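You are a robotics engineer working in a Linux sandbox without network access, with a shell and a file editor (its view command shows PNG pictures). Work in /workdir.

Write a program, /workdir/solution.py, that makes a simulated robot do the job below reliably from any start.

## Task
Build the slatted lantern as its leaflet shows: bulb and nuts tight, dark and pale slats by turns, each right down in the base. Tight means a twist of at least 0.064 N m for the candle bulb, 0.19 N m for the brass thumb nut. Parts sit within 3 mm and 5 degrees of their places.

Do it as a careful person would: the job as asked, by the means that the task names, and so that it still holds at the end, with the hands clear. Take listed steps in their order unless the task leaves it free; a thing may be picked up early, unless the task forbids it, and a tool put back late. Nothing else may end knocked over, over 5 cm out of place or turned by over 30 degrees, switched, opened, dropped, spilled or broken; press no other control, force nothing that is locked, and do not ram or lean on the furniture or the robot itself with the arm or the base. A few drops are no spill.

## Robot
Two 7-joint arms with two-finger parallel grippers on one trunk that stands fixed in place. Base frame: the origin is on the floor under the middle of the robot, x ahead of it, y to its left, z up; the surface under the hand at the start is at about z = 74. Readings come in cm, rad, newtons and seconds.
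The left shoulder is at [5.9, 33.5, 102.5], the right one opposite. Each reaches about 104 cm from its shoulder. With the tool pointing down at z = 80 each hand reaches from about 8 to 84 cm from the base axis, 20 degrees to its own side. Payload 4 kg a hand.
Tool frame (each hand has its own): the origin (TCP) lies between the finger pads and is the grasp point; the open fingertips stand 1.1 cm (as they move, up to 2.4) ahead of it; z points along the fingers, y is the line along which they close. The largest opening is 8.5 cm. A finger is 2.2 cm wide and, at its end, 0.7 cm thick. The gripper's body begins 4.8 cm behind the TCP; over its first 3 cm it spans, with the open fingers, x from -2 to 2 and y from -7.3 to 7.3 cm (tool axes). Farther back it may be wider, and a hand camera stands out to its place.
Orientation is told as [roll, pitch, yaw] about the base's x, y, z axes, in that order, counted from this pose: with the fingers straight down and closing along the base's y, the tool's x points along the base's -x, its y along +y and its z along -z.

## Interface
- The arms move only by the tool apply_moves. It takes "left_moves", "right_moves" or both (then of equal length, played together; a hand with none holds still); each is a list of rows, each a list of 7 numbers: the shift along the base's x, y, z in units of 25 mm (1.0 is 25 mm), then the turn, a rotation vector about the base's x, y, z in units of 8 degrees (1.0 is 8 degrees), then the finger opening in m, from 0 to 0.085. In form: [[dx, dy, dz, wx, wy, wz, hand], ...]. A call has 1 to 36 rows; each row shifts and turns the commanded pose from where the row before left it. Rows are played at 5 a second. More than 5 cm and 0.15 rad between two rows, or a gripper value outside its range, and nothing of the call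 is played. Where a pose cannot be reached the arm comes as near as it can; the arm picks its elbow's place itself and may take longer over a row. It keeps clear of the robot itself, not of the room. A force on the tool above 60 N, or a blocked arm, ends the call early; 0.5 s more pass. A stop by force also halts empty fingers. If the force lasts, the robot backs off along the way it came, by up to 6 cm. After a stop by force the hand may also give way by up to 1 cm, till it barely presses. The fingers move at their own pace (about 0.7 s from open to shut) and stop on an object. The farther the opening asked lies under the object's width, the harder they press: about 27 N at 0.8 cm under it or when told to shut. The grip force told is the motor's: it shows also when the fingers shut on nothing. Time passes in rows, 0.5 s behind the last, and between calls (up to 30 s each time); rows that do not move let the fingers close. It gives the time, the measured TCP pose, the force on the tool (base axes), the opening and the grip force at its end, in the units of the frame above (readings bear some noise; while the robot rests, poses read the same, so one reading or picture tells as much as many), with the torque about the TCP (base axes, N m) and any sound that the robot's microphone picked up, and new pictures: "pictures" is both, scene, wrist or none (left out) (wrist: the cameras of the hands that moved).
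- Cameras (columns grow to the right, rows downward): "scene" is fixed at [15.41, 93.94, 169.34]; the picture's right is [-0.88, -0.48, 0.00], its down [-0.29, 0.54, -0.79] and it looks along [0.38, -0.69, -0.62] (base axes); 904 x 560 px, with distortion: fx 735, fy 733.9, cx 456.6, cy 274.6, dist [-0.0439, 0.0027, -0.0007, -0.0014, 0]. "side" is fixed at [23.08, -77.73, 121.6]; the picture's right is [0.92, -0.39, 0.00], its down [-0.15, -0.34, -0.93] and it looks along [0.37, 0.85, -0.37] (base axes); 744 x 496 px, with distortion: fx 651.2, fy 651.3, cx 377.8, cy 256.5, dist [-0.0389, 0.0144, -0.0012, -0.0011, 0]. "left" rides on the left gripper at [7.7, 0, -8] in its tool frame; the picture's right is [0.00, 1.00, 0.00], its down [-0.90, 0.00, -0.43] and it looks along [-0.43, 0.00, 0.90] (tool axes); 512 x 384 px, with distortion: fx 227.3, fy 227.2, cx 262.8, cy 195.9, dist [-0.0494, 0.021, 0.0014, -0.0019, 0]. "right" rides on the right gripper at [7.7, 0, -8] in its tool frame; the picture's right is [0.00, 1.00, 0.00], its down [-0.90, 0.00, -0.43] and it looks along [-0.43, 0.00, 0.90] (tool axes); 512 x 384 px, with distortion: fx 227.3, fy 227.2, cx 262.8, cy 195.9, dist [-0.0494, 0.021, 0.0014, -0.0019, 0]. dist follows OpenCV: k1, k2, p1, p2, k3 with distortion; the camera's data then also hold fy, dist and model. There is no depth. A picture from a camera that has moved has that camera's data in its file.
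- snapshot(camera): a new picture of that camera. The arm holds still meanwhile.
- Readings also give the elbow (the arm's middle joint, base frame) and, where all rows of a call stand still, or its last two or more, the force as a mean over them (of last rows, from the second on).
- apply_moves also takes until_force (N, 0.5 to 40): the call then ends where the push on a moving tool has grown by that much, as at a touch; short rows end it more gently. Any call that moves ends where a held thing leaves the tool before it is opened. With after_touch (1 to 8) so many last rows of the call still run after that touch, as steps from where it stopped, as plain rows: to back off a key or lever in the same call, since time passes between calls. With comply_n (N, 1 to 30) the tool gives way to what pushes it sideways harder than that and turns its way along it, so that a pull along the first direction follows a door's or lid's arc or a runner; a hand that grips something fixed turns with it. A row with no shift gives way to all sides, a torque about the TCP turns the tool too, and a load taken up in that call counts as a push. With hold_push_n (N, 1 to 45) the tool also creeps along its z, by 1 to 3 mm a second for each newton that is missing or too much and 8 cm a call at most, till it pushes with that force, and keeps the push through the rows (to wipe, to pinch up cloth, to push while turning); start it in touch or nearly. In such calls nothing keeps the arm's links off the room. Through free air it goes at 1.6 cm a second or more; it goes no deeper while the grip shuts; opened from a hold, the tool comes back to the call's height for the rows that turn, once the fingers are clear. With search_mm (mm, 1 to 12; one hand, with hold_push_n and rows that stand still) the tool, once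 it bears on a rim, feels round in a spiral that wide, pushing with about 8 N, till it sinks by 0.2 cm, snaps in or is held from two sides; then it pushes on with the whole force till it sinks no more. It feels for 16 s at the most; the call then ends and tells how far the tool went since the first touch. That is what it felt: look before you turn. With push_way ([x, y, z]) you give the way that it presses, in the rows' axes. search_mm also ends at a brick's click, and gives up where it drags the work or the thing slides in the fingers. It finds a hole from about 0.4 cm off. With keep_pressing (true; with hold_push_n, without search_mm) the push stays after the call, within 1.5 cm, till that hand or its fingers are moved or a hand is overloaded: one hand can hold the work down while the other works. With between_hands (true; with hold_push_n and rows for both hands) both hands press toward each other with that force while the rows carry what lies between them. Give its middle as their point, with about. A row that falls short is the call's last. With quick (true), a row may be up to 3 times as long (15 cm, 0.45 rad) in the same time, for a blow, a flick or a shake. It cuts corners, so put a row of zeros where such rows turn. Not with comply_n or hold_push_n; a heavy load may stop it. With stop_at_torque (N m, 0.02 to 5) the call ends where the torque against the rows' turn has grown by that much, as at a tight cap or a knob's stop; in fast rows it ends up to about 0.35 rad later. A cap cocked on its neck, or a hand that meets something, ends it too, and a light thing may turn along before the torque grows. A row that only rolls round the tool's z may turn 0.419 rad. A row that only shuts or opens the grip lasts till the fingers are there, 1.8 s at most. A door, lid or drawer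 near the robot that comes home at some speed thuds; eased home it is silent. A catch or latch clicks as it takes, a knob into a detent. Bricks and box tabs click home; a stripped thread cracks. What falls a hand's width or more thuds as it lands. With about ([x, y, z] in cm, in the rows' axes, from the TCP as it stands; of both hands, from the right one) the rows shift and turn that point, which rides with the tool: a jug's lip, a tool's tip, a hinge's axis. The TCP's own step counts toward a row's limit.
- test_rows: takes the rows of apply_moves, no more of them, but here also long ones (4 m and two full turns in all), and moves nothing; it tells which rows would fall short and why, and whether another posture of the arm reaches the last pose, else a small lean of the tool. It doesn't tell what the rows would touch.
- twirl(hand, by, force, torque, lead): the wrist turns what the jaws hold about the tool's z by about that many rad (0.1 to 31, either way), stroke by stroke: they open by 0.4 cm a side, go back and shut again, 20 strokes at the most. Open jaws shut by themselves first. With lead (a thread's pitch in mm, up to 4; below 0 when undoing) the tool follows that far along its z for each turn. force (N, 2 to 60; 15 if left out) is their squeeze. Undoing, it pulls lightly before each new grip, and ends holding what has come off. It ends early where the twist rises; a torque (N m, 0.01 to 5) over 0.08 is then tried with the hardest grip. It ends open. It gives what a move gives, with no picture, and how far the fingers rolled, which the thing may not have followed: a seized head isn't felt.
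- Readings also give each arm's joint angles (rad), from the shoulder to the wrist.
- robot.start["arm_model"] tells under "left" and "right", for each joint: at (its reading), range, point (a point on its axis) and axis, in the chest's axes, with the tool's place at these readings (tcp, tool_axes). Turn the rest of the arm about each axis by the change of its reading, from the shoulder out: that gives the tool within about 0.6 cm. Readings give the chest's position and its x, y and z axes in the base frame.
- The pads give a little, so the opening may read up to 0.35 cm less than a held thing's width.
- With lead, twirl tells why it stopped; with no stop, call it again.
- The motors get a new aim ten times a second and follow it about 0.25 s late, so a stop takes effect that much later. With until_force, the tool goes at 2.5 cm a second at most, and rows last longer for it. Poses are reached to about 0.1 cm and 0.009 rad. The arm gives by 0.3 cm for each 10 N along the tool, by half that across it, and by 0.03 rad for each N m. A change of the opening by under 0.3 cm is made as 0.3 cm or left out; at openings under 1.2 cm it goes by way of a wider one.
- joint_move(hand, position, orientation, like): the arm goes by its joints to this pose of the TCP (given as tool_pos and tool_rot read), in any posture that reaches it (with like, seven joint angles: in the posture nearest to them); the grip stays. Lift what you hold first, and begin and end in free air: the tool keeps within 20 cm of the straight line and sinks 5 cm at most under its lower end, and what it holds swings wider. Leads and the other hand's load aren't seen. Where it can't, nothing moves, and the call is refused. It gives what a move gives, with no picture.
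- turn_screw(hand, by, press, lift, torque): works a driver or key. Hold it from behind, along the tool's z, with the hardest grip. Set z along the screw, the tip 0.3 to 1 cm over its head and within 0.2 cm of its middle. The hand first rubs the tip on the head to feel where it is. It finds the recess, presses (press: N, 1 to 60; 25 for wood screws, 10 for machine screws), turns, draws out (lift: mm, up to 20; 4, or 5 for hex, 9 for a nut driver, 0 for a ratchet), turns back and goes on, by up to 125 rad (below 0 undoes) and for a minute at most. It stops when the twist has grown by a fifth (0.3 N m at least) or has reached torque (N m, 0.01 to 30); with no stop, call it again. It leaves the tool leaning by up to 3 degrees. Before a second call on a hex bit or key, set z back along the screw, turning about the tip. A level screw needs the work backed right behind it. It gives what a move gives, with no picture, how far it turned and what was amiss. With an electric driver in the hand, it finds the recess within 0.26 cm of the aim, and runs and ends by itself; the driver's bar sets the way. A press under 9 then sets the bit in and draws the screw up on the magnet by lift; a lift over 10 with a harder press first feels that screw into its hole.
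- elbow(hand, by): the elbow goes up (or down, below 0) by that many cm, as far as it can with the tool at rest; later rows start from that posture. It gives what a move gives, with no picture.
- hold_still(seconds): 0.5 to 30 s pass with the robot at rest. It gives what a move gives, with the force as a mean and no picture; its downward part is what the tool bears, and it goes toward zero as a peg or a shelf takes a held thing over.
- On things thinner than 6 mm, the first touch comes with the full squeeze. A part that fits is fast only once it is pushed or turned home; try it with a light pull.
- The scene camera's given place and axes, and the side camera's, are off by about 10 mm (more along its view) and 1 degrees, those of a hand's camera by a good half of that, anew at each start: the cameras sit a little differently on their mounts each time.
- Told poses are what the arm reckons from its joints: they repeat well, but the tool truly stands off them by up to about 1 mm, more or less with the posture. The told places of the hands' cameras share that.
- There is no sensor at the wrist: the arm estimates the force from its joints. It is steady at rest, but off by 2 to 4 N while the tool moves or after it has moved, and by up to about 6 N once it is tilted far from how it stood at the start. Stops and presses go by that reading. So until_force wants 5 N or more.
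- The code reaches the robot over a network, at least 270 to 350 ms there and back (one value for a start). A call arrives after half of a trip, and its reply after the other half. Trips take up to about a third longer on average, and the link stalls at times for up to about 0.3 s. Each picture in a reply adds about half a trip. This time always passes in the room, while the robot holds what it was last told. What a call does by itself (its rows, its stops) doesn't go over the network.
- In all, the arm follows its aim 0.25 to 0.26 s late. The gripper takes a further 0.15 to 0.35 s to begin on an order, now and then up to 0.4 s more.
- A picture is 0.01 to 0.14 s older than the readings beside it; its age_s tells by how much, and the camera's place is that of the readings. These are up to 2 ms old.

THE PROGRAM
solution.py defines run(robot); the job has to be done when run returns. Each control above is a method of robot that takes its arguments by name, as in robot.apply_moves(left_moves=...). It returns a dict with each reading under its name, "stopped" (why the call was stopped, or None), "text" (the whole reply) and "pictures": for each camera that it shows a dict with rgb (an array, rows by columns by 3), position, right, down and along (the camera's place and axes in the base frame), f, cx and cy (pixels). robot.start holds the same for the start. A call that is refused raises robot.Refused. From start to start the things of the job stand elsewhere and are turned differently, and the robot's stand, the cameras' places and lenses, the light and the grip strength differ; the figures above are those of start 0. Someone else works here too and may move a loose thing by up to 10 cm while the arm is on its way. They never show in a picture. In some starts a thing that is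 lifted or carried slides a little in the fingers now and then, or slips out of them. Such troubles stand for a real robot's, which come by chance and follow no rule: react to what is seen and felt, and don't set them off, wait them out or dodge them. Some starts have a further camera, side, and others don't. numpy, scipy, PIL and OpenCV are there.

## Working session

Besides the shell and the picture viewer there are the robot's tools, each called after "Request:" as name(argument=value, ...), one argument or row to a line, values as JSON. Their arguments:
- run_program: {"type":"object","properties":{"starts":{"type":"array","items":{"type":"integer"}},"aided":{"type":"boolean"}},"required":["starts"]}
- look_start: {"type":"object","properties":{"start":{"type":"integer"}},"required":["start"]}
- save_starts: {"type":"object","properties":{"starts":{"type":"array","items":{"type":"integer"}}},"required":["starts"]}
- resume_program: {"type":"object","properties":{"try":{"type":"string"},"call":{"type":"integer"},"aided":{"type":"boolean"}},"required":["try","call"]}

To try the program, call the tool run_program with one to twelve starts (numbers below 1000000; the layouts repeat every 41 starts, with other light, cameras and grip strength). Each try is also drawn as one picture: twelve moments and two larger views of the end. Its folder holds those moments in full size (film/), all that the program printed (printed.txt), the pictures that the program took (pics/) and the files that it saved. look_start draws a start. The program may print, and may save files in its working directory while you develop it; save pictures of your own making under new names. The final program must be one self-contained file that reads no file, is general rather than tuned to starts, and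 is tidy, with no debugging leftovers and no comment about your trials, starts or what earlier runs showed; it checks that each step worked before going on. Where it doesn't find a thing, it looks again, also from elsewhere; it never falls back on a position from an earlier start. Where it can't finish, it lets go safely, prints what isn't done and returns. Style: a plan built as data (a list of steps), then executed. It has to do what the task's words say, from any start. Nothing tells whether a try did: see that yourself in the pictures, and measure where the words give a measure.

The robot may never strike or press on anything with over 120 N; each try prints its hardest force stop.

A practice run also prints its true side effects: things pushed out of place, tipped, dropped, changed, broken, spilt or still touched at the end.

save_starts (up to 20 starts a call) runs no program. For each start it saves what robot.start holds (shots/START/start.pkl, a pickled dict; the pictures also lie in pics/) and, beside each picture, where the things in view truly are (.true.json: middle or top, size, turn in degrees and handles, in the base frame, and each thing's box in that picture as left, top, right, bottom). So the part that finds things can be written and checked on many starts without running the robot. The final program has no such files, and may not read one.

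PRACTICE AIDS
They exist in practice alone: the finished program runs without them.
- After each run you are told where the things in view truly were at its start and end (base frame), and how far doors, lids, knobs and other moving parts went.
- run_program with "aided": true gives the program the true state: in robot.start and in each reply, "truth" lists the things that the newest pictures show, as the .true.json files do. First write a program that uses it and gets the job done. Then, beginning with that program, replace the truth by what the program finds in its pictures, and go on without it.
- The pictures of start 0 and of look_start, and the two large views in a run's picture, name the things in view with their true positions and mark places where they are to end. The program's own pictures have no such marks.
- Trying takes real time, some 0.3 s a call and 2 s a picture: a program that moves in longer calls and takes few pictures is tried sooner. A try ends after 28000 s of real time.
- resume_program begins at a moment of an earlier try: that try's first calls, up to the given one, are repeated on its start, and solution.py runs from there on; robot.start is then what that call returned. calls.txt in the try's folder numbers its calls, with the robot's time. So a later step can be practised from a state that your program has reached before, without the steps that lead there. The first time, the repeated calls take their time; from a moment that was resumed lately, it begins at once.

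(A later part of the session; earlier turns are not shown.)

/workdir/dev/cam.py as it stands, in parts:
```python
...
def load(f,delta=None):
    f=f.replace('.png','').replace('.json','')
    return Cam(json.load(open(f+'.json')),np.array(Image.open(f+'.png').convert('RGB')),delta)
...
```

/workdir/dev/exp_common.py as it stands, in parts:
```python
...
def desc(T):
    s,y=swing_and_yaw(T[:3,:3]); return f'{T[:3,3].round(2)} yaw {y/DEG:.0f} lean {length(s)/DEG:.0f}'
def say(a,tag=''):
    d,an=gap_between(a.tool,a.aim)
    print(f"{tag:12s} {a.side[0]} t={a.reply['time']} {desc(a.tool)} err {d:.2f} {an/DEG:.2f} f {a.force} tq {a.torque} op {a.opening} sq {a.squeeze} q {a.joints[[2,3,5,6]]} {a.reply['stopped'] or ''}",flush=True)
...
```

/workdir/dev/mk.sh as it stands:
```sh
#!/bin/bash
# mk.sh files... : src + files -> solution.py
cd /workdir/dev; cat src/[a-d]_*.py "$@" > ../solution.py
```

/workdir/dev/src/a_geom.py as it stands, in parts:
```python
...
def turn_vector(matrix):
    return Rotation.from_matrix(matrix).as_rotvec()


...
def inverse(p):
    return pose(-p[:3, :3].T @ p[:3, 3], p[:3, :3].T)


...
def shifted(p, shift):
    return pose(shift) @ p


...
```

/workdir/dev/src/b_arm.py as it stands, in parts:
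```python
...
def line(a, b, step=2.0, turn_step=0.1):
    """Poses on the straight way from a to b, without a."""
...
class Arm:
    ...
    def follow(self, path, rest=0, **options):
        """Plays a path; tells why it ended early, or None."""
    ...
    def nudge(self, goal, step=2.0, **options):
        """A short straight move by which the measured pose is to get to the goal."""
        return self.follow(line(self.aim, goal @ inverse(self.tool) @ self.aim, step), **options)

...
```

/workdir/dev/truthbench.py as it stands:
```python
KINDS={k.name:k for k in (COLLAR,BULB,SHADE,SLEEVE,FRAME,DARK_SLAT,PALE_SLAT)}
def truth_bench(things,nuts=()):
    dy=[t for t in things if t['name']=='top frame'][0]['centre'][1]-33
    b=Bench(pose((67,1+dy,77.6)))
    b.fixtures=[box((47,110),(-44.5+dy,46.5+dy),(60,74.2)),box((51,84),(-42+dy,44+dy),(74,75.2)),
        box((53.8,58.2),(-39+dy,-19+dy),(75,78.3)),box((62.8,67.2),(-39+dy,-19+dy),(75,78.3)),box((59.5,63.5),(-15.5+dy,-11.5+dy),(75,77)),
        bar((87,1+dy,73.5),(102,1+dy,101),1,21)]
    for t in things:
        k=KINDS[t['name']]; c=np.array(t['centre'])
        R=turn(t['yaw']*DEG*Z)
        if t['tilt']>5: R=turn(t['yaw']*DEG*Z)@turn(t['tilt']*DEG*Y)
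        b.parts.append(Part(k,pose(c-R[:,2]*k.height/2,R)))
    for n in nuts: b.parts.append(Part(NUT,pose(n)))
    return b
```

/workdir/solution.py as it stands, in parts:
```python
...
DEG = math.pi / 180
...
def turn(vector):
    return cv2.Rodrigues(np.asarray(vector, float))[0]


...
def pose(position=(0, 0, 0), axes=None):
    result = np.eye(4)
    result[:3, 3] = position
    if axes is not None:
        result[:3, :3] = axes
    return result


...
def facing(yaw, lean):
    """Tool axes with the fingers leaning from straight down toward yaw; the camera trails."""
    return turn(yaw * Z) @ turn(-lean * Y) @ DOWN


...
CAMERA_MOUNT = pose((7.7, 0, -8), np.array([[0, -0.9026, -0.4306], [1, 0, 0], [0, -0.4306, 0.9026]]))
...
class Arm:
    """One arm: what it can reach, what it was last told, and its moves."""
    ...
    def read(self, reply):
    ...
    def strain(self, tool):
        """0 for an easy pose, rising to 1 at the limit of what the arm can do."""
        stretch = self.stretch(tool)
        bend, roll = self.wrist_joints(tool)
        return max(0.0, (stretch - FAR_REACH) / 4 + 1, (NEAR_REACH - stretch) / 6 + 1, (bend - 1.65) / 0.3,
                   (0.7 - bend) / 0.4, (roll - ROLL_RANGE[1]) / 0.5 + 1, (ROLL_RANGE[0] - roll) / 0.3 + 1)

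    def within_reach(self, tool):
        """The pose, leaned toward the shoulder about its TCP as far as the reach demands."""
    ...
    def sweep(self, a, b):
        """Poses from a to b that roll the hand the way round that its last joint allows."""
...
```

View /workdir/v/a.png

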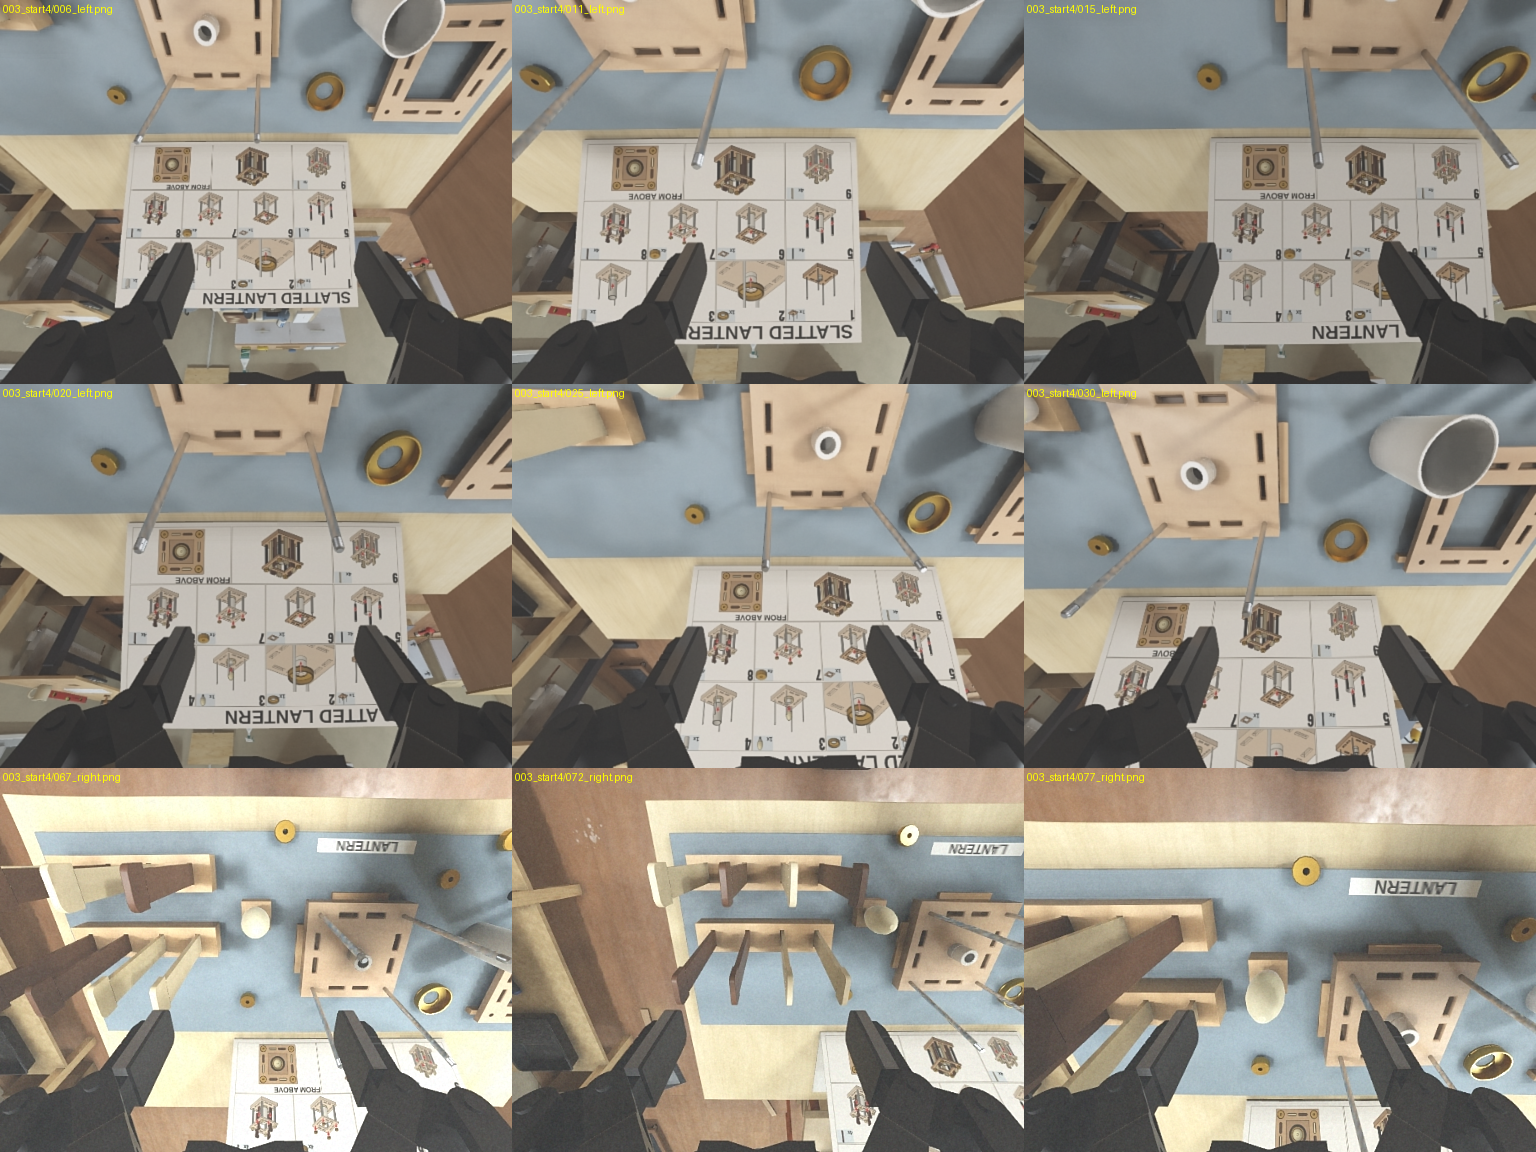

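View /workdir/v/b.png

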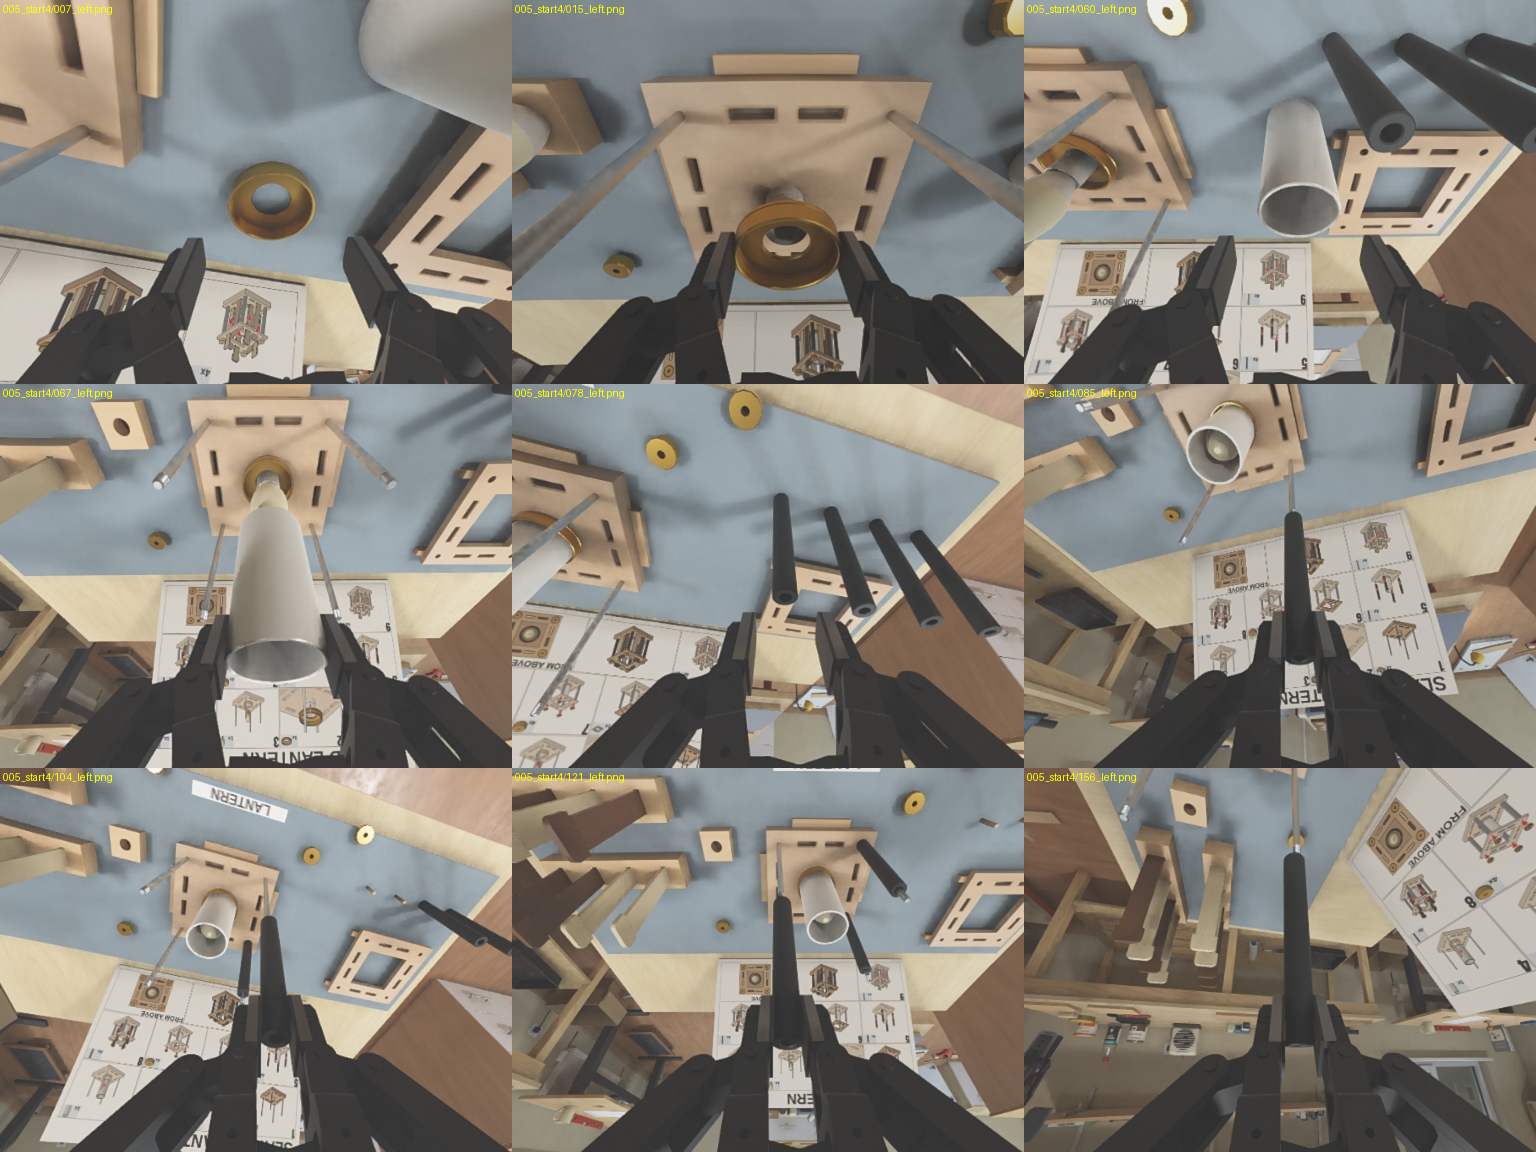

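```bash
cd /workdir/dev; python3 - <<'E'
import pickle,numpy as np
np.set_printoptions(precision=1,suppress=True,linewidth=200)
A=[]
for s in range(40):
    st=pickle.load(open(f'../shots/{s}/start.pkl','rb'))
    A.append(list(st['left_tool_pos'])+list(st['right_tool_pos'])+list(np.degrees(st['left_tool_rot']))+list(np.degrees(st['right_tool_rot']))+list(st['chest position'])+[st['left_opening']])
A=np.array(A);print(A.min(0));print(A.max(0)); print(st.keys()); print({k:v for k,v in st['pictures']['left'].items() if k!='rgb'})
E
cat > e4.py <<'E'
SURVEY = [((56, 44, 109), 0, (0, -20)), ((66, 30, 107), 75, (15, -12)), ((63, 38, 108), 150, (20, 0)),
          ((63, 15, 108), 180, (25, 0)), ((66, 6, 107), 100, (20, -25)), ((60, 2, 108), 30, (12, -10)),
          ((56, 24, 109), -25, (-8, 0))]
def survey_pose(arm, position, yaw, lean):
    swing = turn(DEG * np.cross((lean[0], arm.sign * lean[1], 0), Z))
    return arm.within_reach(pose(np.multiply(position, (1, arm.sign, 1)), swing @ facing(arm.sign * yaw * DEG, 0)))
def both(robot, paths, **opts):
    rows={a:a.rows(p) for a,p in paths.items()}
    n=max(len(r) for r in rows.values())
    rep=robot.apply_moves(**{f'{a.side}_moves':r+[[0.0]*6+[a.grip/100]]*(n-len(r)) for a,r in rows.items()},**opts)
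    for a,p in paths.items(): a.read(rep); a.aim=p[-1]
    return rep
def run(robot):
    L,R=arms=[Arm(robot,'left'),Arm(robot,'right')]
    t0=time.time(); print('begin',t0)
    for l,r in zip(SURVEY,SURVEY[::-1]):
        both(robot,{L:L.sweep(L.aim,survey_pose(L,*l)),R:R.sweep(R.aim,survey_pose(R,*r))},pictures='wrist')
        say(L);say(R)
    print('end',time.time(),time.time()-t0)
E
./mk.sh truthbench.py exp_common.py e4.py
python3 - <<'E'
import pickle
exec(open('/workdir/solution.py').read())
class Rb: start=pickle.load(open('/workdir/shots/0/start.pkl','rb'))
L=Arm(Rb,'left')
for v in SURVEY:
    p=survey_pose(L,*v); c=p@CAMERA_MOUNT
    print(desc(p),'strain %.2f'%L.strain(p),'cam',c[:3,3],c[:3,2],len(L.sweep(L.aim,p))); L.aim=p
E
```

```text
[ 40.1   6.1 101.   30.3 -66.2 101.5  -0.1  -0.2  -0.1  -0.2  -0.2  -0.2  -0.   -0.  102.5   8.5]
[ 54.   30.2 111.8  50.6 -14.3 111.9   0.1   0.1   0.3   0.1   0.    0.3   0.    0.  102.5   8.5]
dict_keys(['stopped', 'text', 'time', 'left_tool_pos', 'left_tool_rot', 'left_contact_force', 'left_torque', 'left_opening', 'left_finger_force', 'left_joint angles', 'left_elbow', 'right_tool_pos', 'right_tool_rot', 'right_contact_force', 'right_torque', 'right_opening', 'right_finger_force', 'right_joint angles', 'right_elbow', 'chest position', 'chest axes', 'pictures', 'arm_model'])
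{'position': array([ 46.3,   6.1, 117.8]), 'right': array([ 0.,  1., -0.]), 'down': array([0.9, 0. , 0.4]), 'along': array([ 0.4, -0. , -0.9]), 'f': 227.3, 'cx': 262.8, 'cy': 195.9, 'fy': 227.2, 'dist': array([-0.,  0.,  0., -0.,  0.]), 'model': 'radial', 'age_s': 0.037}
[ 56.  44. 109.] yaw 0 lean 20 strain 0.89 cam [ 48.3   46.74 116.52] [ 0.43 -0.31 -0.85] 8
[ 66.  30. 107.] yaw 75 lean 19 strain 0.00 cam [ 61.82  24.31 115.57] [ 0.35  0.22 -0.91] 13
[ 63.  38. 108.] yaw 150 lean 20 strain 0.00 cam [ 66.53  34.15 117.8 ] [-0.04  0.22 -0.98] 12
[ 63.  15. 108.] yaw 180 lean 25 strain 0.00 cam [ 66.6  15.  118.5] [-0.01  0.   -1.  ] 8
[ 66.   6. 107.] yaw 100 lean 32 strain 0.00 cam [ 64.05   2.53 117.37] [ 0.26  0.01 -0.97] 15
[ 60.   2. 108.] yaw 30 lean 16 strain 0.00 cam [ 51.75  -0.53 114.99] [ 0.56  0.06 -0.83] 12
[ 56.  24. 109.] yaw -25 lean 8 strain 0.70 cam [ 50.2   27.25 117.89] [ 0.26 -0.18 -0.95] 11
```

Request:
run_program(
  starts=[0,2,6,19,22,9],
)

```text
start 0: the program ran to its end; ended at 27 s after 7 calls; force stops 0; side effects: none; picture: runs/006_start0/film.png
truly, at the start (base frame, cm): brass collar middle [53.0, 28.4, 75.9], turned -81.0 degrees; opal shade middle [68.9, 20.5, 80.7], turned -166.0 degrees; top frame middle [72.5, 33.0, 76.9], turned -90.0 degrees; corner sleeve middle [58.5, 40.0, 81.7], turned -90.0 degrees; corner sleeve middle [58.5, 34.5, 81.7], turned -90.0 degrees; corner sleeve middle [58.5, 29.0, 81.7], turned -90.0 degrees; corner sleeve middle [58.5, 23.5, 81.7], turned -90.0 degrees; dark slat middle [56.0, -21.3, 84.4], turned 0.0 degrees; pale slat middle [65.0, -26.3, 84.4], turned 0.0 degrees; dark slat middle [56.0, -31.3, 84.4], turned 0.0 degrees; pale slat middle [56.0, -26.3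, 84.4], turned 0.0 degrees; dark slat middle [65.0, -36.3, 84.4], turned 0.0 degrees; pale slat middle [65.0, -21.3, 84.4], turned 0.0 degrees; dark slat middle [65.0, -31.3, 84.4], turned 0.0 degrees; pale slat middle [56.0, -36.3, 84.4], turned 0.0 degrees; candle bulb middle [61.2, -17.3, 77.0], turned -4.0 degrees
truly, at the end (base frame, cm): brass collar middle [53.0, 28.4, 75.9], turned -81.0 degrees; opal shade middle [68.9, 20.5, 80.7], turned -166.0 degrees; top frame middle [72.5, 33.0, 76.9], turned -90.0 degrees; corner sleeve middle [58.5, 40.0, 81.7], turned -90.0 degrees; corner sleeve middle [58.5, 34.5, 81.7], turned -90.0 degrees; corner sleeve middle [58.5, 29.0, 81.7], turned -90.0 degrees; corner sleeve middle [58.5, 23.5, 81.7], turned -90.0 degrees; dark slat middle [56.0, -21.3, 84.4], turned 0.0 degrees; pale slat middle [65.0, -26.3, 84.4], turned 0.0 degrees; dark slat middle [56.0, -31.3, 84.4], turned 0.0 degrees; pale slat middle [56.0, -26.3, 84.4], turned 0.0 degrees; dark slat middle [65.0, -36.3, 84.4], turned 0.0 degrees; pale slat middle [65.0, -21.3, 84.4], turned 0.0 degrees; dark slat middle [65.0, -31.3, 84.4], turned 0.0 degrees; pale slat middle [56.0, -36.3, 84.4], turned 0.0 degrees; candle bulb middle [61.2, -17.3, 77.0], turned -4.0 degrees
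begin 1798416317.9623287
             l t=2.5 [ 56.03  44.07 108.98] yaw 0 lean 20 err 0.08 0.12 f [-0.1  0.3 -0.6] tq [0.02 0.03 0.1 ] op 8.51 sq 0.1 q [-1.17  0.95  1.73  3.06] 
             r t=2.5 [ 55.96 -24.01 108.97] yaw 25 lean 8 err 0.05 0.29 f [ 1.2  0.8 -0.7] tq [-0.23  0.27  0.03] op 8.51 sq 0.1 q [-1.11  0.87  1.91  3.  ] 
             l t=6.4 [ 66.07  29.96 107.06] yaw 75 lean 19 err 0.10 0.35 f [-0.9  0.3 -1.3] tq [-0.25 -0.1   0.06] op 8.51 sq 0.0 q [-0.78  1.11  1.25  1.62] 
             r t=6.4 [ 59.85  -1.97 108.04] yaw -30 lean 16 err 0.16 0.23 f [ 0.6  1.1 -1.3] tq [-0.16  0.08  0.24] op 8.51 sq 0.1 q [-0.91  0.99  1.38  1.78] 
             l t=10.1 [ 63.06  37.98 107.99] yaw 150 lean 20 err 0.06 0.27 f [-0.8 -1.3 -0.3] tq [ 0.13 -0.1   0.23] op 8.51 sq 0.1 q [-0.42  1.32  1.09  0.48] 
             r t=10.1 [ 65.92  -6.02 107.02] yaw -100 lean 32 err 0.08 0.23 f [0.6 0.9 1.4] tq [-0.29  0.09  0.16] op 8.51 sq 0.0 q [-0.77  1.22  0.93  0.88] 
             l t=14.4 [ 63.02  15.02 107.98] yaw 180 lean 25 err 0.03 0.11 f [-0.6 -0.2 -1.6] tq [-0.14 -0.01  0.08] op 8.51 sq 0.1 q [-0.3   1.32  1.03 -0.57] 
             r t=14.4 [ 62.89 -14.96 108.1 ] yaw 180 lean 25 err 0.15 0.09 f [-0.4  1.1 -0.2] tq [-0.08 -0.17  0.  ] op 8.51 sq 0.1 q [-0.23  1.33  1.03 -0.55] 
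             l t=18.6 [ 66.     6.01 106.98] yaw 100 lean 32 err 0.02 0.30 f [ 0.3  1.  -2. ] tq [-0.42  0.06 -0.01] op 8.51 sq 0.1 q [-0.8   1.22  0.93  0.86] 
             r t=18.6 [ 62.89 -37.94 108.07] yaw -150 lean 20 err 0.14 0.38 f [-1.8  0.5  1.3] tq [ 0.08 -0.18  0.09] op 8.51 sq 0.1 q [-0.38  1.33  1.08  0.5 ] 
             l t=22.4 [ 60.03   2.03 107.93] yaw 30 lean 16 err 0.08 0.19 f [ 1.6  0.4 -0.7] tq [-0.27  0.27  0.1 ] op 8.51 sq 0.1 q [-0.94  0.99  1.39  1.77] 
             r t=22.4 [ 65.95 -29.9  107.11] yaw -75 lean 19 err 0.16 0.20 f [-0.7 -0.6  0.2] tq [ 0.01 -0.3   0.18] op 8.51 sq 0.1 q [-0.74  1.12  1.24  1.64] 
             l t=26.3 [ 56.04  24.05 108.92] yaw -25 lean 8 err 0.10 0.24 f [ 0.5 -1.2 -1.4] tq [ 0.07  0.13 -0.02] op 8.51 sq 0.0 q [-1.14  0.87  1.91  2.99] 
             r t=26.3 [ 55.9  -43.88 109.09] yaw 0 lean 20 err 0.18 0.16 f [-1.9  0.5 -1.1] tq [ 0.04 -0.21 -0.19] op 8.51 sq 0.1 q [-1.16  0.96  1.72  3.06] 
end 1798416351.7720845 33.8097562789917

start 2: the program crashed; ended at 0 s after 1 calls; force stops 0; side effects: none; picture: runs/006_start2/film.png
truly, at the start (base frame, cm): brass collar middle [51.8, 38.6, 75.9], turned 6.0 degrees; opal shade middle [58.3, 18.8, 80.7], turned -147.0 degrees; top frame middle [72.5, 38.0, 76.9], turned -90.0 degrees; corner sleeve middle [58.5, 45.0, 81.7], turned -90.0 degrees; corner sleeve middle [58.5, 39.5, 81.7], turned -90.0 degrees; corner sleeve middle [58.5, 34.0, 81.7], turned -90.0 degrees; corner sleeve middle [58.5, 28.5, 81.7], turned -90.0 degrees; dark slat middle [56.0, -16.3, 84.4], turned 0.0 degrees; pale slat middle [65.0, -21.3, 84.4], turned 0.0 degrees; dark slat middle [56.0, -26.3, 84.4], turned 0.0 degrees; pale slat middle [56.0, -21.3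, 84.4], turned 0.0 degrees; dark slat middle [65.0, -31.3, 84.4], turned 0.0 degrees; pale slat middle [65.0, -16.3, 84.4], turned 0.0 degrees; dark slat middle [65.0, -26.3, 84.4], turned 0.0 degrees; pale slat middle [56.0, -31.3, 84.4], turned 0.0 degrees; candle bulb middle [65.7, -10.8, 77.0], turned 173.0 degrees
truly, at the end (base frame, cm): brass collar middle [51.8, 38.6, 75.9], turned 6.0 degrees; opal shade middle [58.3, 18.8, 80.7], turned -147.0 degrees; top frame middle [72.5, 38.0, 76.9], turned -90.0 degrees; corner sleeve middle [58.5, 45.0, 81.7], turned -90.0 degrees; corner sleeve middle [58.5, 39.5, 81.7], turned -90.0 degrees; corner sleeve middle [58.5, 34.0, 81.7], turned -90.0 degrees; corner sleeve middle [58.5, 28.5, 81.7], turned -90.0 degrees; dark slat middle [56.0, -16.3, 84.4], turned 0.0 degrees; pale slat middle [65.0, -21.3, 84.4], turned 0.0 degrees; dark slat middle [56.0, -26.3, 84.4], turned 0.0 degrees; pale slat middle [56.0, -21.3, 84.4], turned 0.0 degrees; dark slat middle [65.0, -31.3, 84.4], turned 0.0 degrees; pale slat middle [65.0, -16.3, 84.4], turned 0.0 degrees; dark slat middle [65.0, -26.3, 84.4], turned 0.0 degrees; pale slat middle [56.0, -31.3, 84.4], turned 0.0 degrees; candle bulb middle [65.7, -10.8, 77.0], turned 173.0 degrees
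begin 1798416319.6473439
Traceback (most recent call last):
  File "solution.py", line 701, in run
    both(robot,{L:L.sweep(L.aim,survey_pose(L,*l)),R:R.sweep(R.aim,survey_pose(R,*r))},pictures='wrist')
    ~~~~^^^^^^^^^^^^^^^^^^^^^^^^^^^^^^^^^^^^^^^^^^^^^^^^^^^^^^^^^^^^^^^^^^^^^^^^^^^^^^^^^^^^^^^^^^^^^^^^
  File "solution.py", line 694, in both
    rep=robot.apply_moves(**{f'{a.side}_moves':r+[[0.0]*6+[a.grip/100]]*(n-len(r)) for a,r in rows.items()},**opts)
Refused: the rows must be a list of 1 to 36 entries

start 6: the program ran to its end; ended at 28 s after 7 calls; force stops 0; side effects: none; picture: runs/006_start6/film.png
truly, at the start (base frame, cm): brass collar middle [50.5, 33.5, 75.8], turned 54.0 degrees; opal shade middle [76.4, 19.2, 80.7], turned 120.0 degrees; top frame middle [72.5, 33.0, 76.9], turned -90.0 degrees; corner sleeve middle [58.5, 40.0, 81.7], turned -90.0 degrees; corner sleeve middle [58.5, 34.5, 81.7], turned -90.0 degrees; corner sleeve middle [58.5, 29.0, 81.7], turned -90.0 degrees; corner sleeve middle [58.5, 23.5, 81.7], turned -90.0 degrees; dark slat middle [56.0, -21.3, 84.4], turned 0.0 degrees; pale slat middle [65.0, -26.3, 84.4], turned 0.0 degrees; dark slat middle [56.0, -31.3, 84.4], turned 0.0 degrees; pale slat middle [56.0, -26.3, 84.4], turned 0.0 degrees; dark slat middle [65.0, -36.3, 84.4], turned 0.0 degrees; pale slat middle [65.0, -21.3, 84.4], turned 0.0 degrees; dark slat middle [65.0, -31.3, 84.4], turned 0.0 degrees; pale slat middle [56.0, -36.3, 84.4], turned 0.0 degrees; candle bulb middle [61.5, -13.5, 79.8], turned -90.0 degrees
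truly, at the end (base frame, cm): brass collar middle [50.5, 33.5, 75.8], turned 54.0 degrees; opal shade middle [76.4, 19.2, 80.7], turned 120.0 degrees; top frame middle [72.5, 33.0, 76.9], turned -90.0 degrees; corner sleeve middle [58.5, 40.0, 81.7], turned -90.0 degrees; corner sleeve middle [58.5, 34.5, 81.7], turned -90.0 degrees; corner sleeve middle [58.5, 29.0, 81.7], turned -90.0 degrees; corner sleeve middle [58.5, 23.5, 81.7], turned -90.0 degrees; dark slat middle [56.0, -21.3, 84.4], turned 0.0 degrees; pale slat middle [65.0, -26.3, 84.4], turned 0.0 degrees; dark slat middle [56.0, -31.3, 84.4], turned 0.0 degrees; pale slat middle [56.0, -26.3, 84.4], turned 0.0 degrees; dark slat middle [65.0, -36.3, 84.4], turned 0.0 degrees; pale slat middle [65.0, -21.3, 84.4], turned 0.0 degrees; dark slat middle [65.0, -31.3, 84.4], turned 0.0 degrees; pale slat middle [56.0, -36.3, 84.4], turned 0.0 degrees; candle bulb middle [61.5, -13.5, 79.8], turned -90.0 degrees
begin 1798416356.0428245
             l t=3.1 [ 56.02  43.9  108.98] yaw 0 lean 20 err 0.10 0.20 f [-0.2 -1.   0.5] tq [ 0.19  0.06 -0.08] op 8.53 sq 0.1 q [-1.16  0.96  1.72  3.06] 
             r t=3.1 [ 56.03 -24.03 109.04] yaw 25 lean 8 err 0.06 0.26 f [-1.9 -0.3  0.6] tq [ 0.16 -0.25 -0.01] op 8.53 sq 0.2 q [-1.18  0.87  1.92  2.98] 
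             l t=7.6 [ 66.07  29.91 107.1 ] yaw 75 lean 19 err 0.15 0.03 f [ 1.7 -0.6  0.2] tq [ 0.17  0.24 -0.04] op 8.53 sq 0.1 q [-0.77  1.12  1.24  1.63] 
             r t=7.6 [ 59.96  -1.99 108.01] yaw -30 lean 15 err 0.04 0.17 f [-2.  -0.3 -0.7] tq [-0.02 -0.5   0.  ] op 8.53 sq 0.1 q [-0.98  0.98  1.41  1.76] 
             l t=11.4 [ 63.    38.   108.04] yaw 150 lean 20 err 0.04 0.17 f [ 1.2 -0.5  1.2] tq [0.1  0.13 0.03] op 8.53 sq 0.1 q [-0.41  1.32  1.09  0.49] 
             r t=11.4 [ 65.98  -5.98 107.08] yaw -100 lean 32 err 0.08 0.23 f [-3.3  1.4 -0.5] tq [-0.27 -0.55 -0.28] op 8.53 sq 0.0 q [-0.84  1.22  0.93  0.84] 
             l t=15.6 [ 63.    15.04 108.04] yaw 180 lean 25 err 0.06 0.30 f [-0.7 -2.   0.7] tq [ 0.31 -0.09  0.29] op 8.53 sq 0.0 q [-0.29  1.33  1.03 -0.56] 
             r t=15.6 [ 62.98 -14.98 108.16] yaw 180 lean 25 err 0.16 0.10 f [-1.3  0.1 -1.4] tq [ 0.04 -0.27 -0.13] op 8.53 sq 0.0 q [-0.33  1.32  1.04 -0.58] 
             l t=19.7 [ 66.01   5.99 106.99] yaw 100 lean 32 err 0.02 0.11 f [ 0.5 -1.9 -0.7] tq [0.37 0.09 0.15] op 8.53 sq 0.0 q [-0.82  1.22  0.93  0.85] 
             r t=19.7 [ 62.95 -37.92 108.11] yaw -150 lean 20 err 0.14 0.31 f [-1.2 -1.1  2.1] tq [ 0.11 -0.11  0.05] op 8.53 sq 0.1 q [-0.48  1.32  1.1   0.46] 
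             l t=23.3 [ 59.97   2.09 107.94] yaw 30 lean 16 err 0.11 0.23 f [ 1.2 -0.5  1. ] tq [0.22 0.38 0.03] op 8.53 sq 0.0 q [-0.93  0.99  1.38  1.78] 
             r t=23.3 [ 65.97 -29.9  107.11] yaw -75 lean 19 err 0.15 0.24 f [-2.8 -2.3  0.1] tq [ 0.23 -0.65  0.01] op 8.53 sq 0.1 q [-0.81  1.12  1.25  1.61] 
             l t=27.1 [ 56.03  24.08 108.94] yaw -25 lean 8 err 0.10 0.28 f [-0.1 -2.3  1. ] tq [ 0.41 -0.1  -0.07] op 8.53 sq 0.0 q [-1.14  0.87  1.91  2.99] 
             r t=27.1 [ 55.95 -43.95 109.07] yaw 0 lean 20 err 0.10 0.21 f [-0.8 -1.2 -0.6] tq [ 0.18 -0.14 -0.05] op 8.53 sq 0.1 q [-1.2   0.96  1.73  3.05] 
end 1798416380.5672994 24.52447509765625

start 19: the program ran to its end; ended at 28 s after 7 calls; force stops 0; side effects: none; picture: runs/006_start19/film.png
truly, at the start (base frame, cm): brass collar middle [74.9, 20.0, 75.9], turned 154.0 degrees; opal shade middle [65.8, 19.4, 80.7], turned 94.0 degrees; top frame middle [72.5, 33.0, 76.9], turned -90.0 degrees; corner sleeve middle [58.5, 40.0, 81.7], turned -90.0 degrees; corner sleeve middle [58.5, 34.5, 81.7], turned -90.0 degrees; corner sleeve middle [58.5, 29.0, 81.7], turned -90.0 degrees; corner sleeve middle [58.5, 23.5, 81.7], turned -90.0 degrees; dark slat middle [56.0, -21.3, 84.4], turned 0.0 degrees; pale slat middle [65.0, -26.3, 84.4], turned 0.0 degrees; dark slat middle [56.0, -31.3, 84.4], turned 0.0 degrees; pale slat middle [56.0, -26.3, 84.4], turned 0.0 degrees; dark slat middle [65.0, -36.3, 84.4], turned 0.0 degrees; pale slat middle [65.0, -21.3, 84.4], turned 0.0 degrees; dark slat middle [65.0, -31.3, 84.4], turned 0.0 degrees; pale slat middle [56.0, -36.3, 84.4], turned 0.0 degrees; candle bulb middle [59.7, -8.1, 78.4], turned 12.0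 degrees
truly, at the end (base frame, cm): brass collar middle [74.9, 20.0, 75.9], turned 154.0 degrees; opal shade middle [65.8, 19.4, 80.7], turned 94.0 degrees; top frame middle [72.5, 33.0, 76.9], turned -90.0 degrees; corner sleeve middle [58.5, 40.0, 81.7], turned -90.0 degrees; corner sleeve middle [58.5, 34.5, 81.7], turned -90.0 degrees; corner sleeve middle [58.5, 29.0, 81.7], turned -90.0 degrees; corner sleeve middle [58.5, 23.5, 81.7], turned -90.0 degrees; dark slat middle [56.0, -21.3, 84.4], turned 0.0 degrees; pale slat middle [65.0, -26.3, 84.4], turned 0.0 degrees; dark slat middle [56.0, -31.3, 84.4], turned 0.0 degrees; pale slat middle [56.0, -26.3, 84.4], turned 0.0 degrees; dark slat middle [65.0, -36.3, 84.4], turned 0.0 degrees; pale slat middle [65.0, -21.3, 84.4], turned 0.0 degrees; dark slat middle [65.0, -31.3, 84.4], turned 0.0 degrees; pale slat middle [56.0, -36.3, 84.4], turned 0.0 degrees; candle bulb middle [59.7, -8.1, 78.4], turned 12.0 degrees
begin 1798416315.9610295
             l t=3.9 [ 55.94  43.84 109.11] yaw -0 lean 20 err 0.20 0.06 f [ 1.  -1.3  0.4] tq [ 0.1   0.08 -0.07] op 8.51 sq 0.2 q [-1.16  0.96  1.72  3.06] 
             r t=3.9 [ 55.99 -23.98 108.95] yaw 25 lean 8 err 0.05 0.28 f [ 0.9 -0.7 -0.3] tq [ 0.13  0.   -0.36] op 8.51 sq 0.1 q [-1.08  0.87  1.89  3.01] 
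             l t=8.4 [ 65.92  29.96 107.05] yaw 75 lean 19 err 0.10 0.32 f [0.5 0.5 1. ] tq [-0.15 -0.03  0.03] op 8.51 sq 0.1 q [-0.78  1.12  1.24  1.63] 
             r t=8.4 [ 60.    -1.96 108.  ] yaw -30 lean 15 err 0.04 0.27 f [-1.7 -1.5  0.8] tq [ 0.29 -0.18 -0.31] op 8.51 sq 0.0 q [-0.88  0.98  1.39  1.8 ] 
             l t=12.0 [ 62.91  38.04 108.01] yaw 150 lean 20 err 0.10 0.14 f [-0.4 -0.5 -0.2] tq [ 0.08 -0.23  0.23] op 8.51 sq 0.1 q [-0.41  1.32  1.09  0.49] 
             r t=12.0 [ 65.99  -5.92 107.07] yaw -100 lean 32 err 0.11 0.29 f [-2.4  1.3  0.4] tq [-0.1  -0.29 -0.6 ] op 8.51 sq 0.0 q [-0.74  1.21  0.93  0.9 ] 
             l t=16.2 [ 62.93  15.   108.06] yaw -180 lean 25 err 0.09 0.04 f [ 0.1 -0.1  0.5] tq [ 0.07 -0.05  0.17] op 8.51 sq 0.0 q [-0.29  1.32  1.04 -0.57] 
             r t=16.2 [ 62.98 -14.96 108.1 ] yaw 180 lean 25 err 0.11 0.26 f [-1.2  0.3  3.4] tq [ 0.07  0.13 -0.25] op 8.51 sq 0.1 q [-0.2   1.33  1.02 -0.54] 
             l t=20.3 [ 65.91   6.   107.07] yaw 100 lean 32 err 0.11 0.39 f [ 0.7 -0.2 -0.5] tq [ 0.11 -0.02  0.09] op 8.51 sq 0.1 q [-0.83  1.22  0.93  0.85] 
             r t=20.3 [ 62.99 -37.87 108.13] yaw -150 lean 20 err 0.18 0.29 f [-2.2 -0.9  0.7] tq [ 0.02 -0.35 -0.32] op 8.51 sq 0.0 q [-0.35  1.32  1.09  0.52] 
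             l t=24.0 [ 59.94   2.01 107.96] yaw 30 lean 16 err 0.07 0.19 f [-1.2  0.5  0.5] tq [-0.03 -0.22  0.07] op 8.51 sq 0.1 q [-0.94  0.99  1.39  1.77] 
             r t=24.0 [ 65.98 -29.82 107.12] yaw -75 lean 19 err 0.22 0.23 f [-1.7 -0.9  0.3] tq [ 0.11 -0.31 -0.41] op 8.51 sq 0.1 q [-0.68  1.12  1.24  1.67] 
             l t=27.8 [ 56.02  24.07 108.96] yaw -25 lean 8 err 0.08 0.29 f [0.4 0.2 0. ] tq [-0.22 -0.03  0.05] op 8.51 sq 0.1 q [-1.14  0.87  1.91  2.99] 
             r t=27.8 [ 55.98 -43.9  109.21] yaw 0 lean 20 err 0.23 0.24 f [0.9 0.4 0.9] tq [-0.03  0.34 -0.34] op 8.51 sq 0.1 q [-1.17  0.95  1.73  3.06] 
end 1798416351.5229778 35.56194853782654

start 22: the program ran to its end; ended at 27 s after 7 calls; force stops 0; side effects: none; picture: runs/006_start22/film.png
truly, at the start (base frame, cm): brass collar middle [70.7, 27.4, 75.9], turned 49.0 degrees; opal shade middle [62.5, 26.0, 80.7], turned -90.0 degrees; top frame middle [72.5, 43.0, 76.9], turned -90.0 degrees; corner sleeve middle [58.5, 50.0, 81.7], turned -90.0 degrees; corner sleeve middle [58.5, 44.5, 81.7], turned -90.0 degrees; corner sleeve middle [58.5, 39.0, 81.7], turned -90.0 degrees; corner sleeve middle [58.5, 33.5, 81.7], turned -90.0 degrees; dark slat middle [56.0, -11.5, 84.4], turned 0.0 degrees; pale slat middle [65.0, -16.5, 84.4], turned 0.0 degrees; dark slat middle [56.0, -21.5, 84.4], turned 0.0 degrees; pale slat middle [56.0, -16.5, 84.4], turned 0.0 degrees; dark slat middle [65.0, -26.5, 84.4], turned 0.0 degrees; pale slat middle [65.0, -11.5, 84.4], turned 0.0 degrees; dark slat middle [65.0, -21.5, 84.4], turned 0.0 degrees; pale slat middle [56.0, -26.5, 84.4], turned 0.0 degrees; candle bulb middle [52.4, -1.4, 76.9], turned 89.0 degrees
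truly, at the end (base frame, cm): brass collar middle [70.7, 27.4, 75.9], turned 49.0 degrees; opal shade middle [62.5, 26.0, 80.7], turned -90.0 degrees; top frame middle [72.5, 43.0, 76.9], turned -90.0 degrees; corner sleeve middle [58.5, 50.0, 81.7], turned -90.0 degrees; corner sleeve middle [58.5, 44.5, 81.7], turned -90.0 degrees; corner sleeve middle [58.5, 39.0, 81.7], turned -90.0 degrees; corner sleeve middle [58.5, 33.5, 81.7], turned -90.0 degrees; dark slat middle [56.0, -11.5, 84.4], turned 0.0 degrees; pale slat middle [65.0, -16.5, 84.4], turned 0.0 degrees; dark slat middle [56.0, -21.5, 84.4], turned 0.0 degrees; pale slat middle [56.0, -16.5, 84.4], turned 0.0 degrees; dark slat middle [65.0, -26.5, 84.4], turned 0.0 degrees; pale slat middle [65.0, -11.5, 84.4], turned 0.0 degrees; dark slat middle [65.0, -21.5, 84.4], turned 0.0 degrees; pale slat middle [56.0, -26.5, 84.4], turned 0.0 degrees; candle bulb middle [52.4, -1.4, 76.9], turned 89.0 degrees
begin 1798416319.6680145
             l t=3.0 [ 56.    43.85 109.02] yaw 0 lean 20 err 0.15 0.16 f [-2.1  0.4 -1.2] tq [-0.1  -0.35  0.21] op 8.51 sq 0.1 q [-1.17  0.95  1.73  3.06] 
             r t=3.0 [ 56.01 -23.99 108.95] yaw 25 lean 8 err 0.05 0.14 f [-0.6  0.4  0.3] tq [-0.17 -0.03 -0.16] op 8.51 sq 0.0 q [-0.96  0.87  1.87  3.06] 
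             l t=7.5 [ 65.98  30.02 107.13] yaw 75 lean 19 err 0.13 0.29 f [-3.6  0.1 -2. ] tq [-0.1  -0.56  0.25] op 8.51 sq 0.0 q [-0.78  1.12  1.24  1.62] 
             r t=7.5 [ 59.96  -1.94 108.01] yaw -30 lean 16 err 0.07 0.12 f [ 0.7 -0.9 -0.8] tq [0.06 0.07 0.03] op 8.51 sq 0.1 q [-0.75  0.99  1.35  1.85] 
             l t=11.1 [ 62.97  38.   108.07] yaw 150 lean 20 err 0.08 0.23 f [-1.3 -0.4 -3.1] tq [ 0.02 -0.34  0.11] op 8.51 sq 0.0 q [-0.42  1.32  1.09  0.49] 
             r t=11.1 [ 65.96  -5.99 107.07] yaw -100 lean 32 err 0.08 0.22 f [-0.2 -0.6  1.1] tq [ 0.02  0.11 -0.05] op 8.51 sq 0.1 q [-0.61  1.22  0.92  0.97] 
             l t=15.3 [ 62.97  15.02 108.03] yaw -180 lean 25 err 0.05 0.23 f [-1.8 -0.3 -4.3] tq [ 0.12 -0.49  0.  ] op 8.51 sq 0.0 q [-0.3   1.33  1.03 -0.58] 
             r t=15.3 [ 62.92 -14.87 108.18] yaw 180 lean 25 err 0.24 0.09 f [ 0.2 -0.9 -0.6] tq [ 0.02  0.08 -0.09] op 8.51 sq 0.1 q [-0.07  1.33  1.02 -0.49] 
             l t=19.5 [ 65.98   6.04 107.01] yaw 100 lean 32 err 0.05 0.18 f [-0.6  0.5 -0.7] tq [-0.08 -0.23  0.06] op 8.51 sq 0.0 q [-0.81  1.22  0.93  0.86] 
             r t=19.5 [ 62.99 -37.85 108.11] yaw -150 lean 20 err 0.19 0.12 f [-0.5  0.2 -0.7] tq [ 0.05 -0.09 -0.13] op 8.51 sq 0.1 q [-0.22  1.33  1.09  0.56] 
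             l t=23.1 [ 59.97   2.11 107.94] yaw 30 lean 16 err 0.13 0.19 f [-0.6  0.1 -0.8] tq [ 0.13 -0.13  0.19] op 8.51 sq 0.1 q [-0.94  0.99  1.39  1.77] 
             r t=23.1 [ 65.99 -29.76 107.13] yaw -75 lean 19 err 0.27 0.32 f [0.4 0.  0.5] tq [ 0.17  0.11 -0.1 ] op 8.51 sq 0.0 q [-0.56  1.13  1.22  1.72] 
             l t=26.9 [ 56.05  24.11 108.95] yaw -25 lean 8 err 0.13 0.23 f [ 0.2 -0.2 -2.4] tq [-0.07  0.09  0.07] op 8.51 sq 0.2 q [-1.15  0.87  1.91  3.  ] 
             r t=26.9 [ 55.98 -43.92 109.1 ] yaw -0 lean 20 err 0.13 0.16 f [-0.3  0.5  0.6] tq [ 0.06 -0.01  0.04] op 8.51 sq 0.1 q [-1.16  0.96  1.72  3.06] 
end 1798416352.2902977 32.622283935546875

start 9: the program crashed; ended at 0 s after 1 calls; force stops 0; side effects: none; picture: runs/006_start9/film.png
truly, at the start (base frame, cm): brass collar middle [73.3, 16.3, 75.9], turned 69.0 degrees; opal shade middle [62.0, 15.0, 80.7], turned -173.0 degrees; top frame middle [72.5, 33.0, 76.9], turned -90.0 degrees; corner sleeve middle [58.5, 40.0, 81.7], turned -90.0 degrees; corner sleeve middle [58.5, 34.5, 81.7], turned -90.0 degrees; corner sleeve middle [58.5, 29.0, 81.7], turned -90.0 degrees; corner sleeve middle [58.5, 23.5, 81.7], turned -90.0 degrees; dark slat middle [56.0, -21.3, 84.4], turned 0.0 degrees; pale slat middle [65.0, -26.3, 84.4], turned 0.0 degrees; dark slat middle [56.0, -31.3, 84.4], turned 0.0 degrees; pale slat middle [56.0, -26.3, 84.4], turned 0.0 degrees; dark slat middle [65.0, -36.3, 84.4], turned 0.0 degrees; pale slat middle [65.0, -21.3, 84.4], turned 0.0 degrees; dark slat middle [65.0, -31.3, 84.4], turned 0.0 degrees; pale slat middle [56.0, -36.3, 84.4], turned 0.0 degrees; candle bulb middle [61.5, -13.5, 79.8], turned -90.0 degrees
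truly, at the end (base frame, cm): brass collar middle [73.3, 16.3, 75.9], turned 69.0 degrees; opal shade middle [62.0, 15.0, 80.7], turned -173.0 degrees; top frame middle [72.5, 33.0, 76.9], turned -90.0 degrees; corner sleeve middle [58.5, 40.0, 81.7], turned -90.0 degrees; corner sleeve middle [58.5, 34.5, 81.7], turned -90.0 degrees; corner sleeve middle [58.5, 29.0, 81.7], turned -90.0 degrees; corner sleeve middle [58.5, 23.5, 81.7], turned -90.0 degrees; dark slat middle [56.0, -21.3, 84.4], turned 0.0 degrees; pale slat middle [65.0, -26.3, 84.4], turned 0.0 degrees; dark slat middle [56.0, -31.3, 84.4], turned 0.0 degrees; pale slat middle [56.0, -26.3, 84.4], turned 0.0 degrees; dark slat middle [65.0, -36.3, 84.4], turned 0.0 degrees; pale slat middle [65.0, -21.3, 84.4], turned 0.0 degrees; dark slat middle [65.0, -31.3, 84.4], turned 0.0 degrees; pale slat middle [56.0, -36.3, 84.4], turned 0.0 degrees; candle bulb middle [61.5, -13.5, 79.8], turned -90.0 degrees
begin 1798416353.2647603
Traceback (most recent call last):
  File "solution.py", line 701, in run
    both(robot,{L:L.sweep(L.aim,survey_pose(L,*l)),R:R.sweep(R.aim,survey_pose(R,*r))},pictures='wrist')
    ~~~~^^^^^^^^^^^^^^^^^^^^^^^^^^^^^^^^^^^^^^^^^^^^^^^^^^^^^^^^^^^^^^^^^^^^^^^^^^^^^^^^^^^^^^^^^^^^^^^^
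  File "solution.py", line 694, in both
    rep=robot.apply_moves(**{f'{a.side}_moves':r+[[0.0]*6+[a.grip/100]]*(n-len(r)) for a,r in rows.items()},**opts)
Refused: the rows must be a list of 1 to 36 entries
```

```bash
cd /workdir/runs; grep -E '^(begin|end)' */printed.txt
```

```text
006_start0/printed.txt:begin 1798416317.9623287
006_start0/printed.txt:end 1798416351.7720845 33.8097562789917
006_start19/printed.txt:begin 1798416315.9610295
006_start19/printed.txt:end 1798416351.5229778 35.56194853782654
006_start2/printed.txt:begin 1798416319.6473439
006_start22/printed.txt:begin 1798416319.6680145
006_start22/printed.txt:end 1798416352.2902977 32.622283935546875
006_start6/printed.txt:begin 1798416356.0428245
006_start6/printed.txt:end 1798416380.5672994 24.52447509765625
006_start9/printed.txt:begin 1798416353.2647603
```

```bash
cd /workdir/dev; cat > e5.py <<'E'
def run(robot):
    import sys; sys.stdout=open('log.txt','w')
    L,R=arms=[Arm(robot,'left'),Arm(robot,'right')]
    def st(a,tag):
        e=a.tool@inverse(a.aim)
        print(f'{tag:10s} t={a.reply["time"]:.1f} aim',a.aim[:3,3],'got',a.tool[:3,3],'err',a.tool[:3,3]-a.aim[:3,3],'rot',turn_vector(e[:3,:3])/DEG,'q',np.round(a.joints*1000).astype(int),flush=True)
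    a=L
    for home in (pose((62,7,103),facing(0,20*DEG)),pose((72,-4,103),facing(-20*DEG,40*DEG))):
        a.follow(a.sweep(a.aim,home)); st(a,'home')
        for k in range(4): a.follow([shifted(a.aim,-0.3*Z)]); st(a,'down.3')
        for k in range(3): a.follow([shifted(a.aim,0.3*Z)]); st(a,'up.3')
        for d in (X,-X,Y,-Y):
            for k in range(4): a.follow([shifted(a.aim,0.07*d)]); st(a,f'{d}')
        for rep in range(2):
            a.follow([home]); st(a,'home')
            goal=home.copy()
            for k in range(6):
                goal=shifted(goal,-0.4*Z); a.nudge(goal); st(a,'closed'); print('      miss',a.tool[:3,3]-goal[:3,3],turn_vector(a.tool[:3,:3]@goal[:3,:3].T)/DEG)
            a.follow(line(a.aim,shifted(a.aim,-3*Z),0.5),until_force=6); st(a,'long')
        for k in range(6):
            a.follow([shifted(home,np.random.randn(3)*1.0)]);
            a.follow([shifted(home,1.0*Z),home]); st(a,'repeat')
E
./mk.sh truthbench.py exp_common.py e5.py
```

```text
(no output)
```

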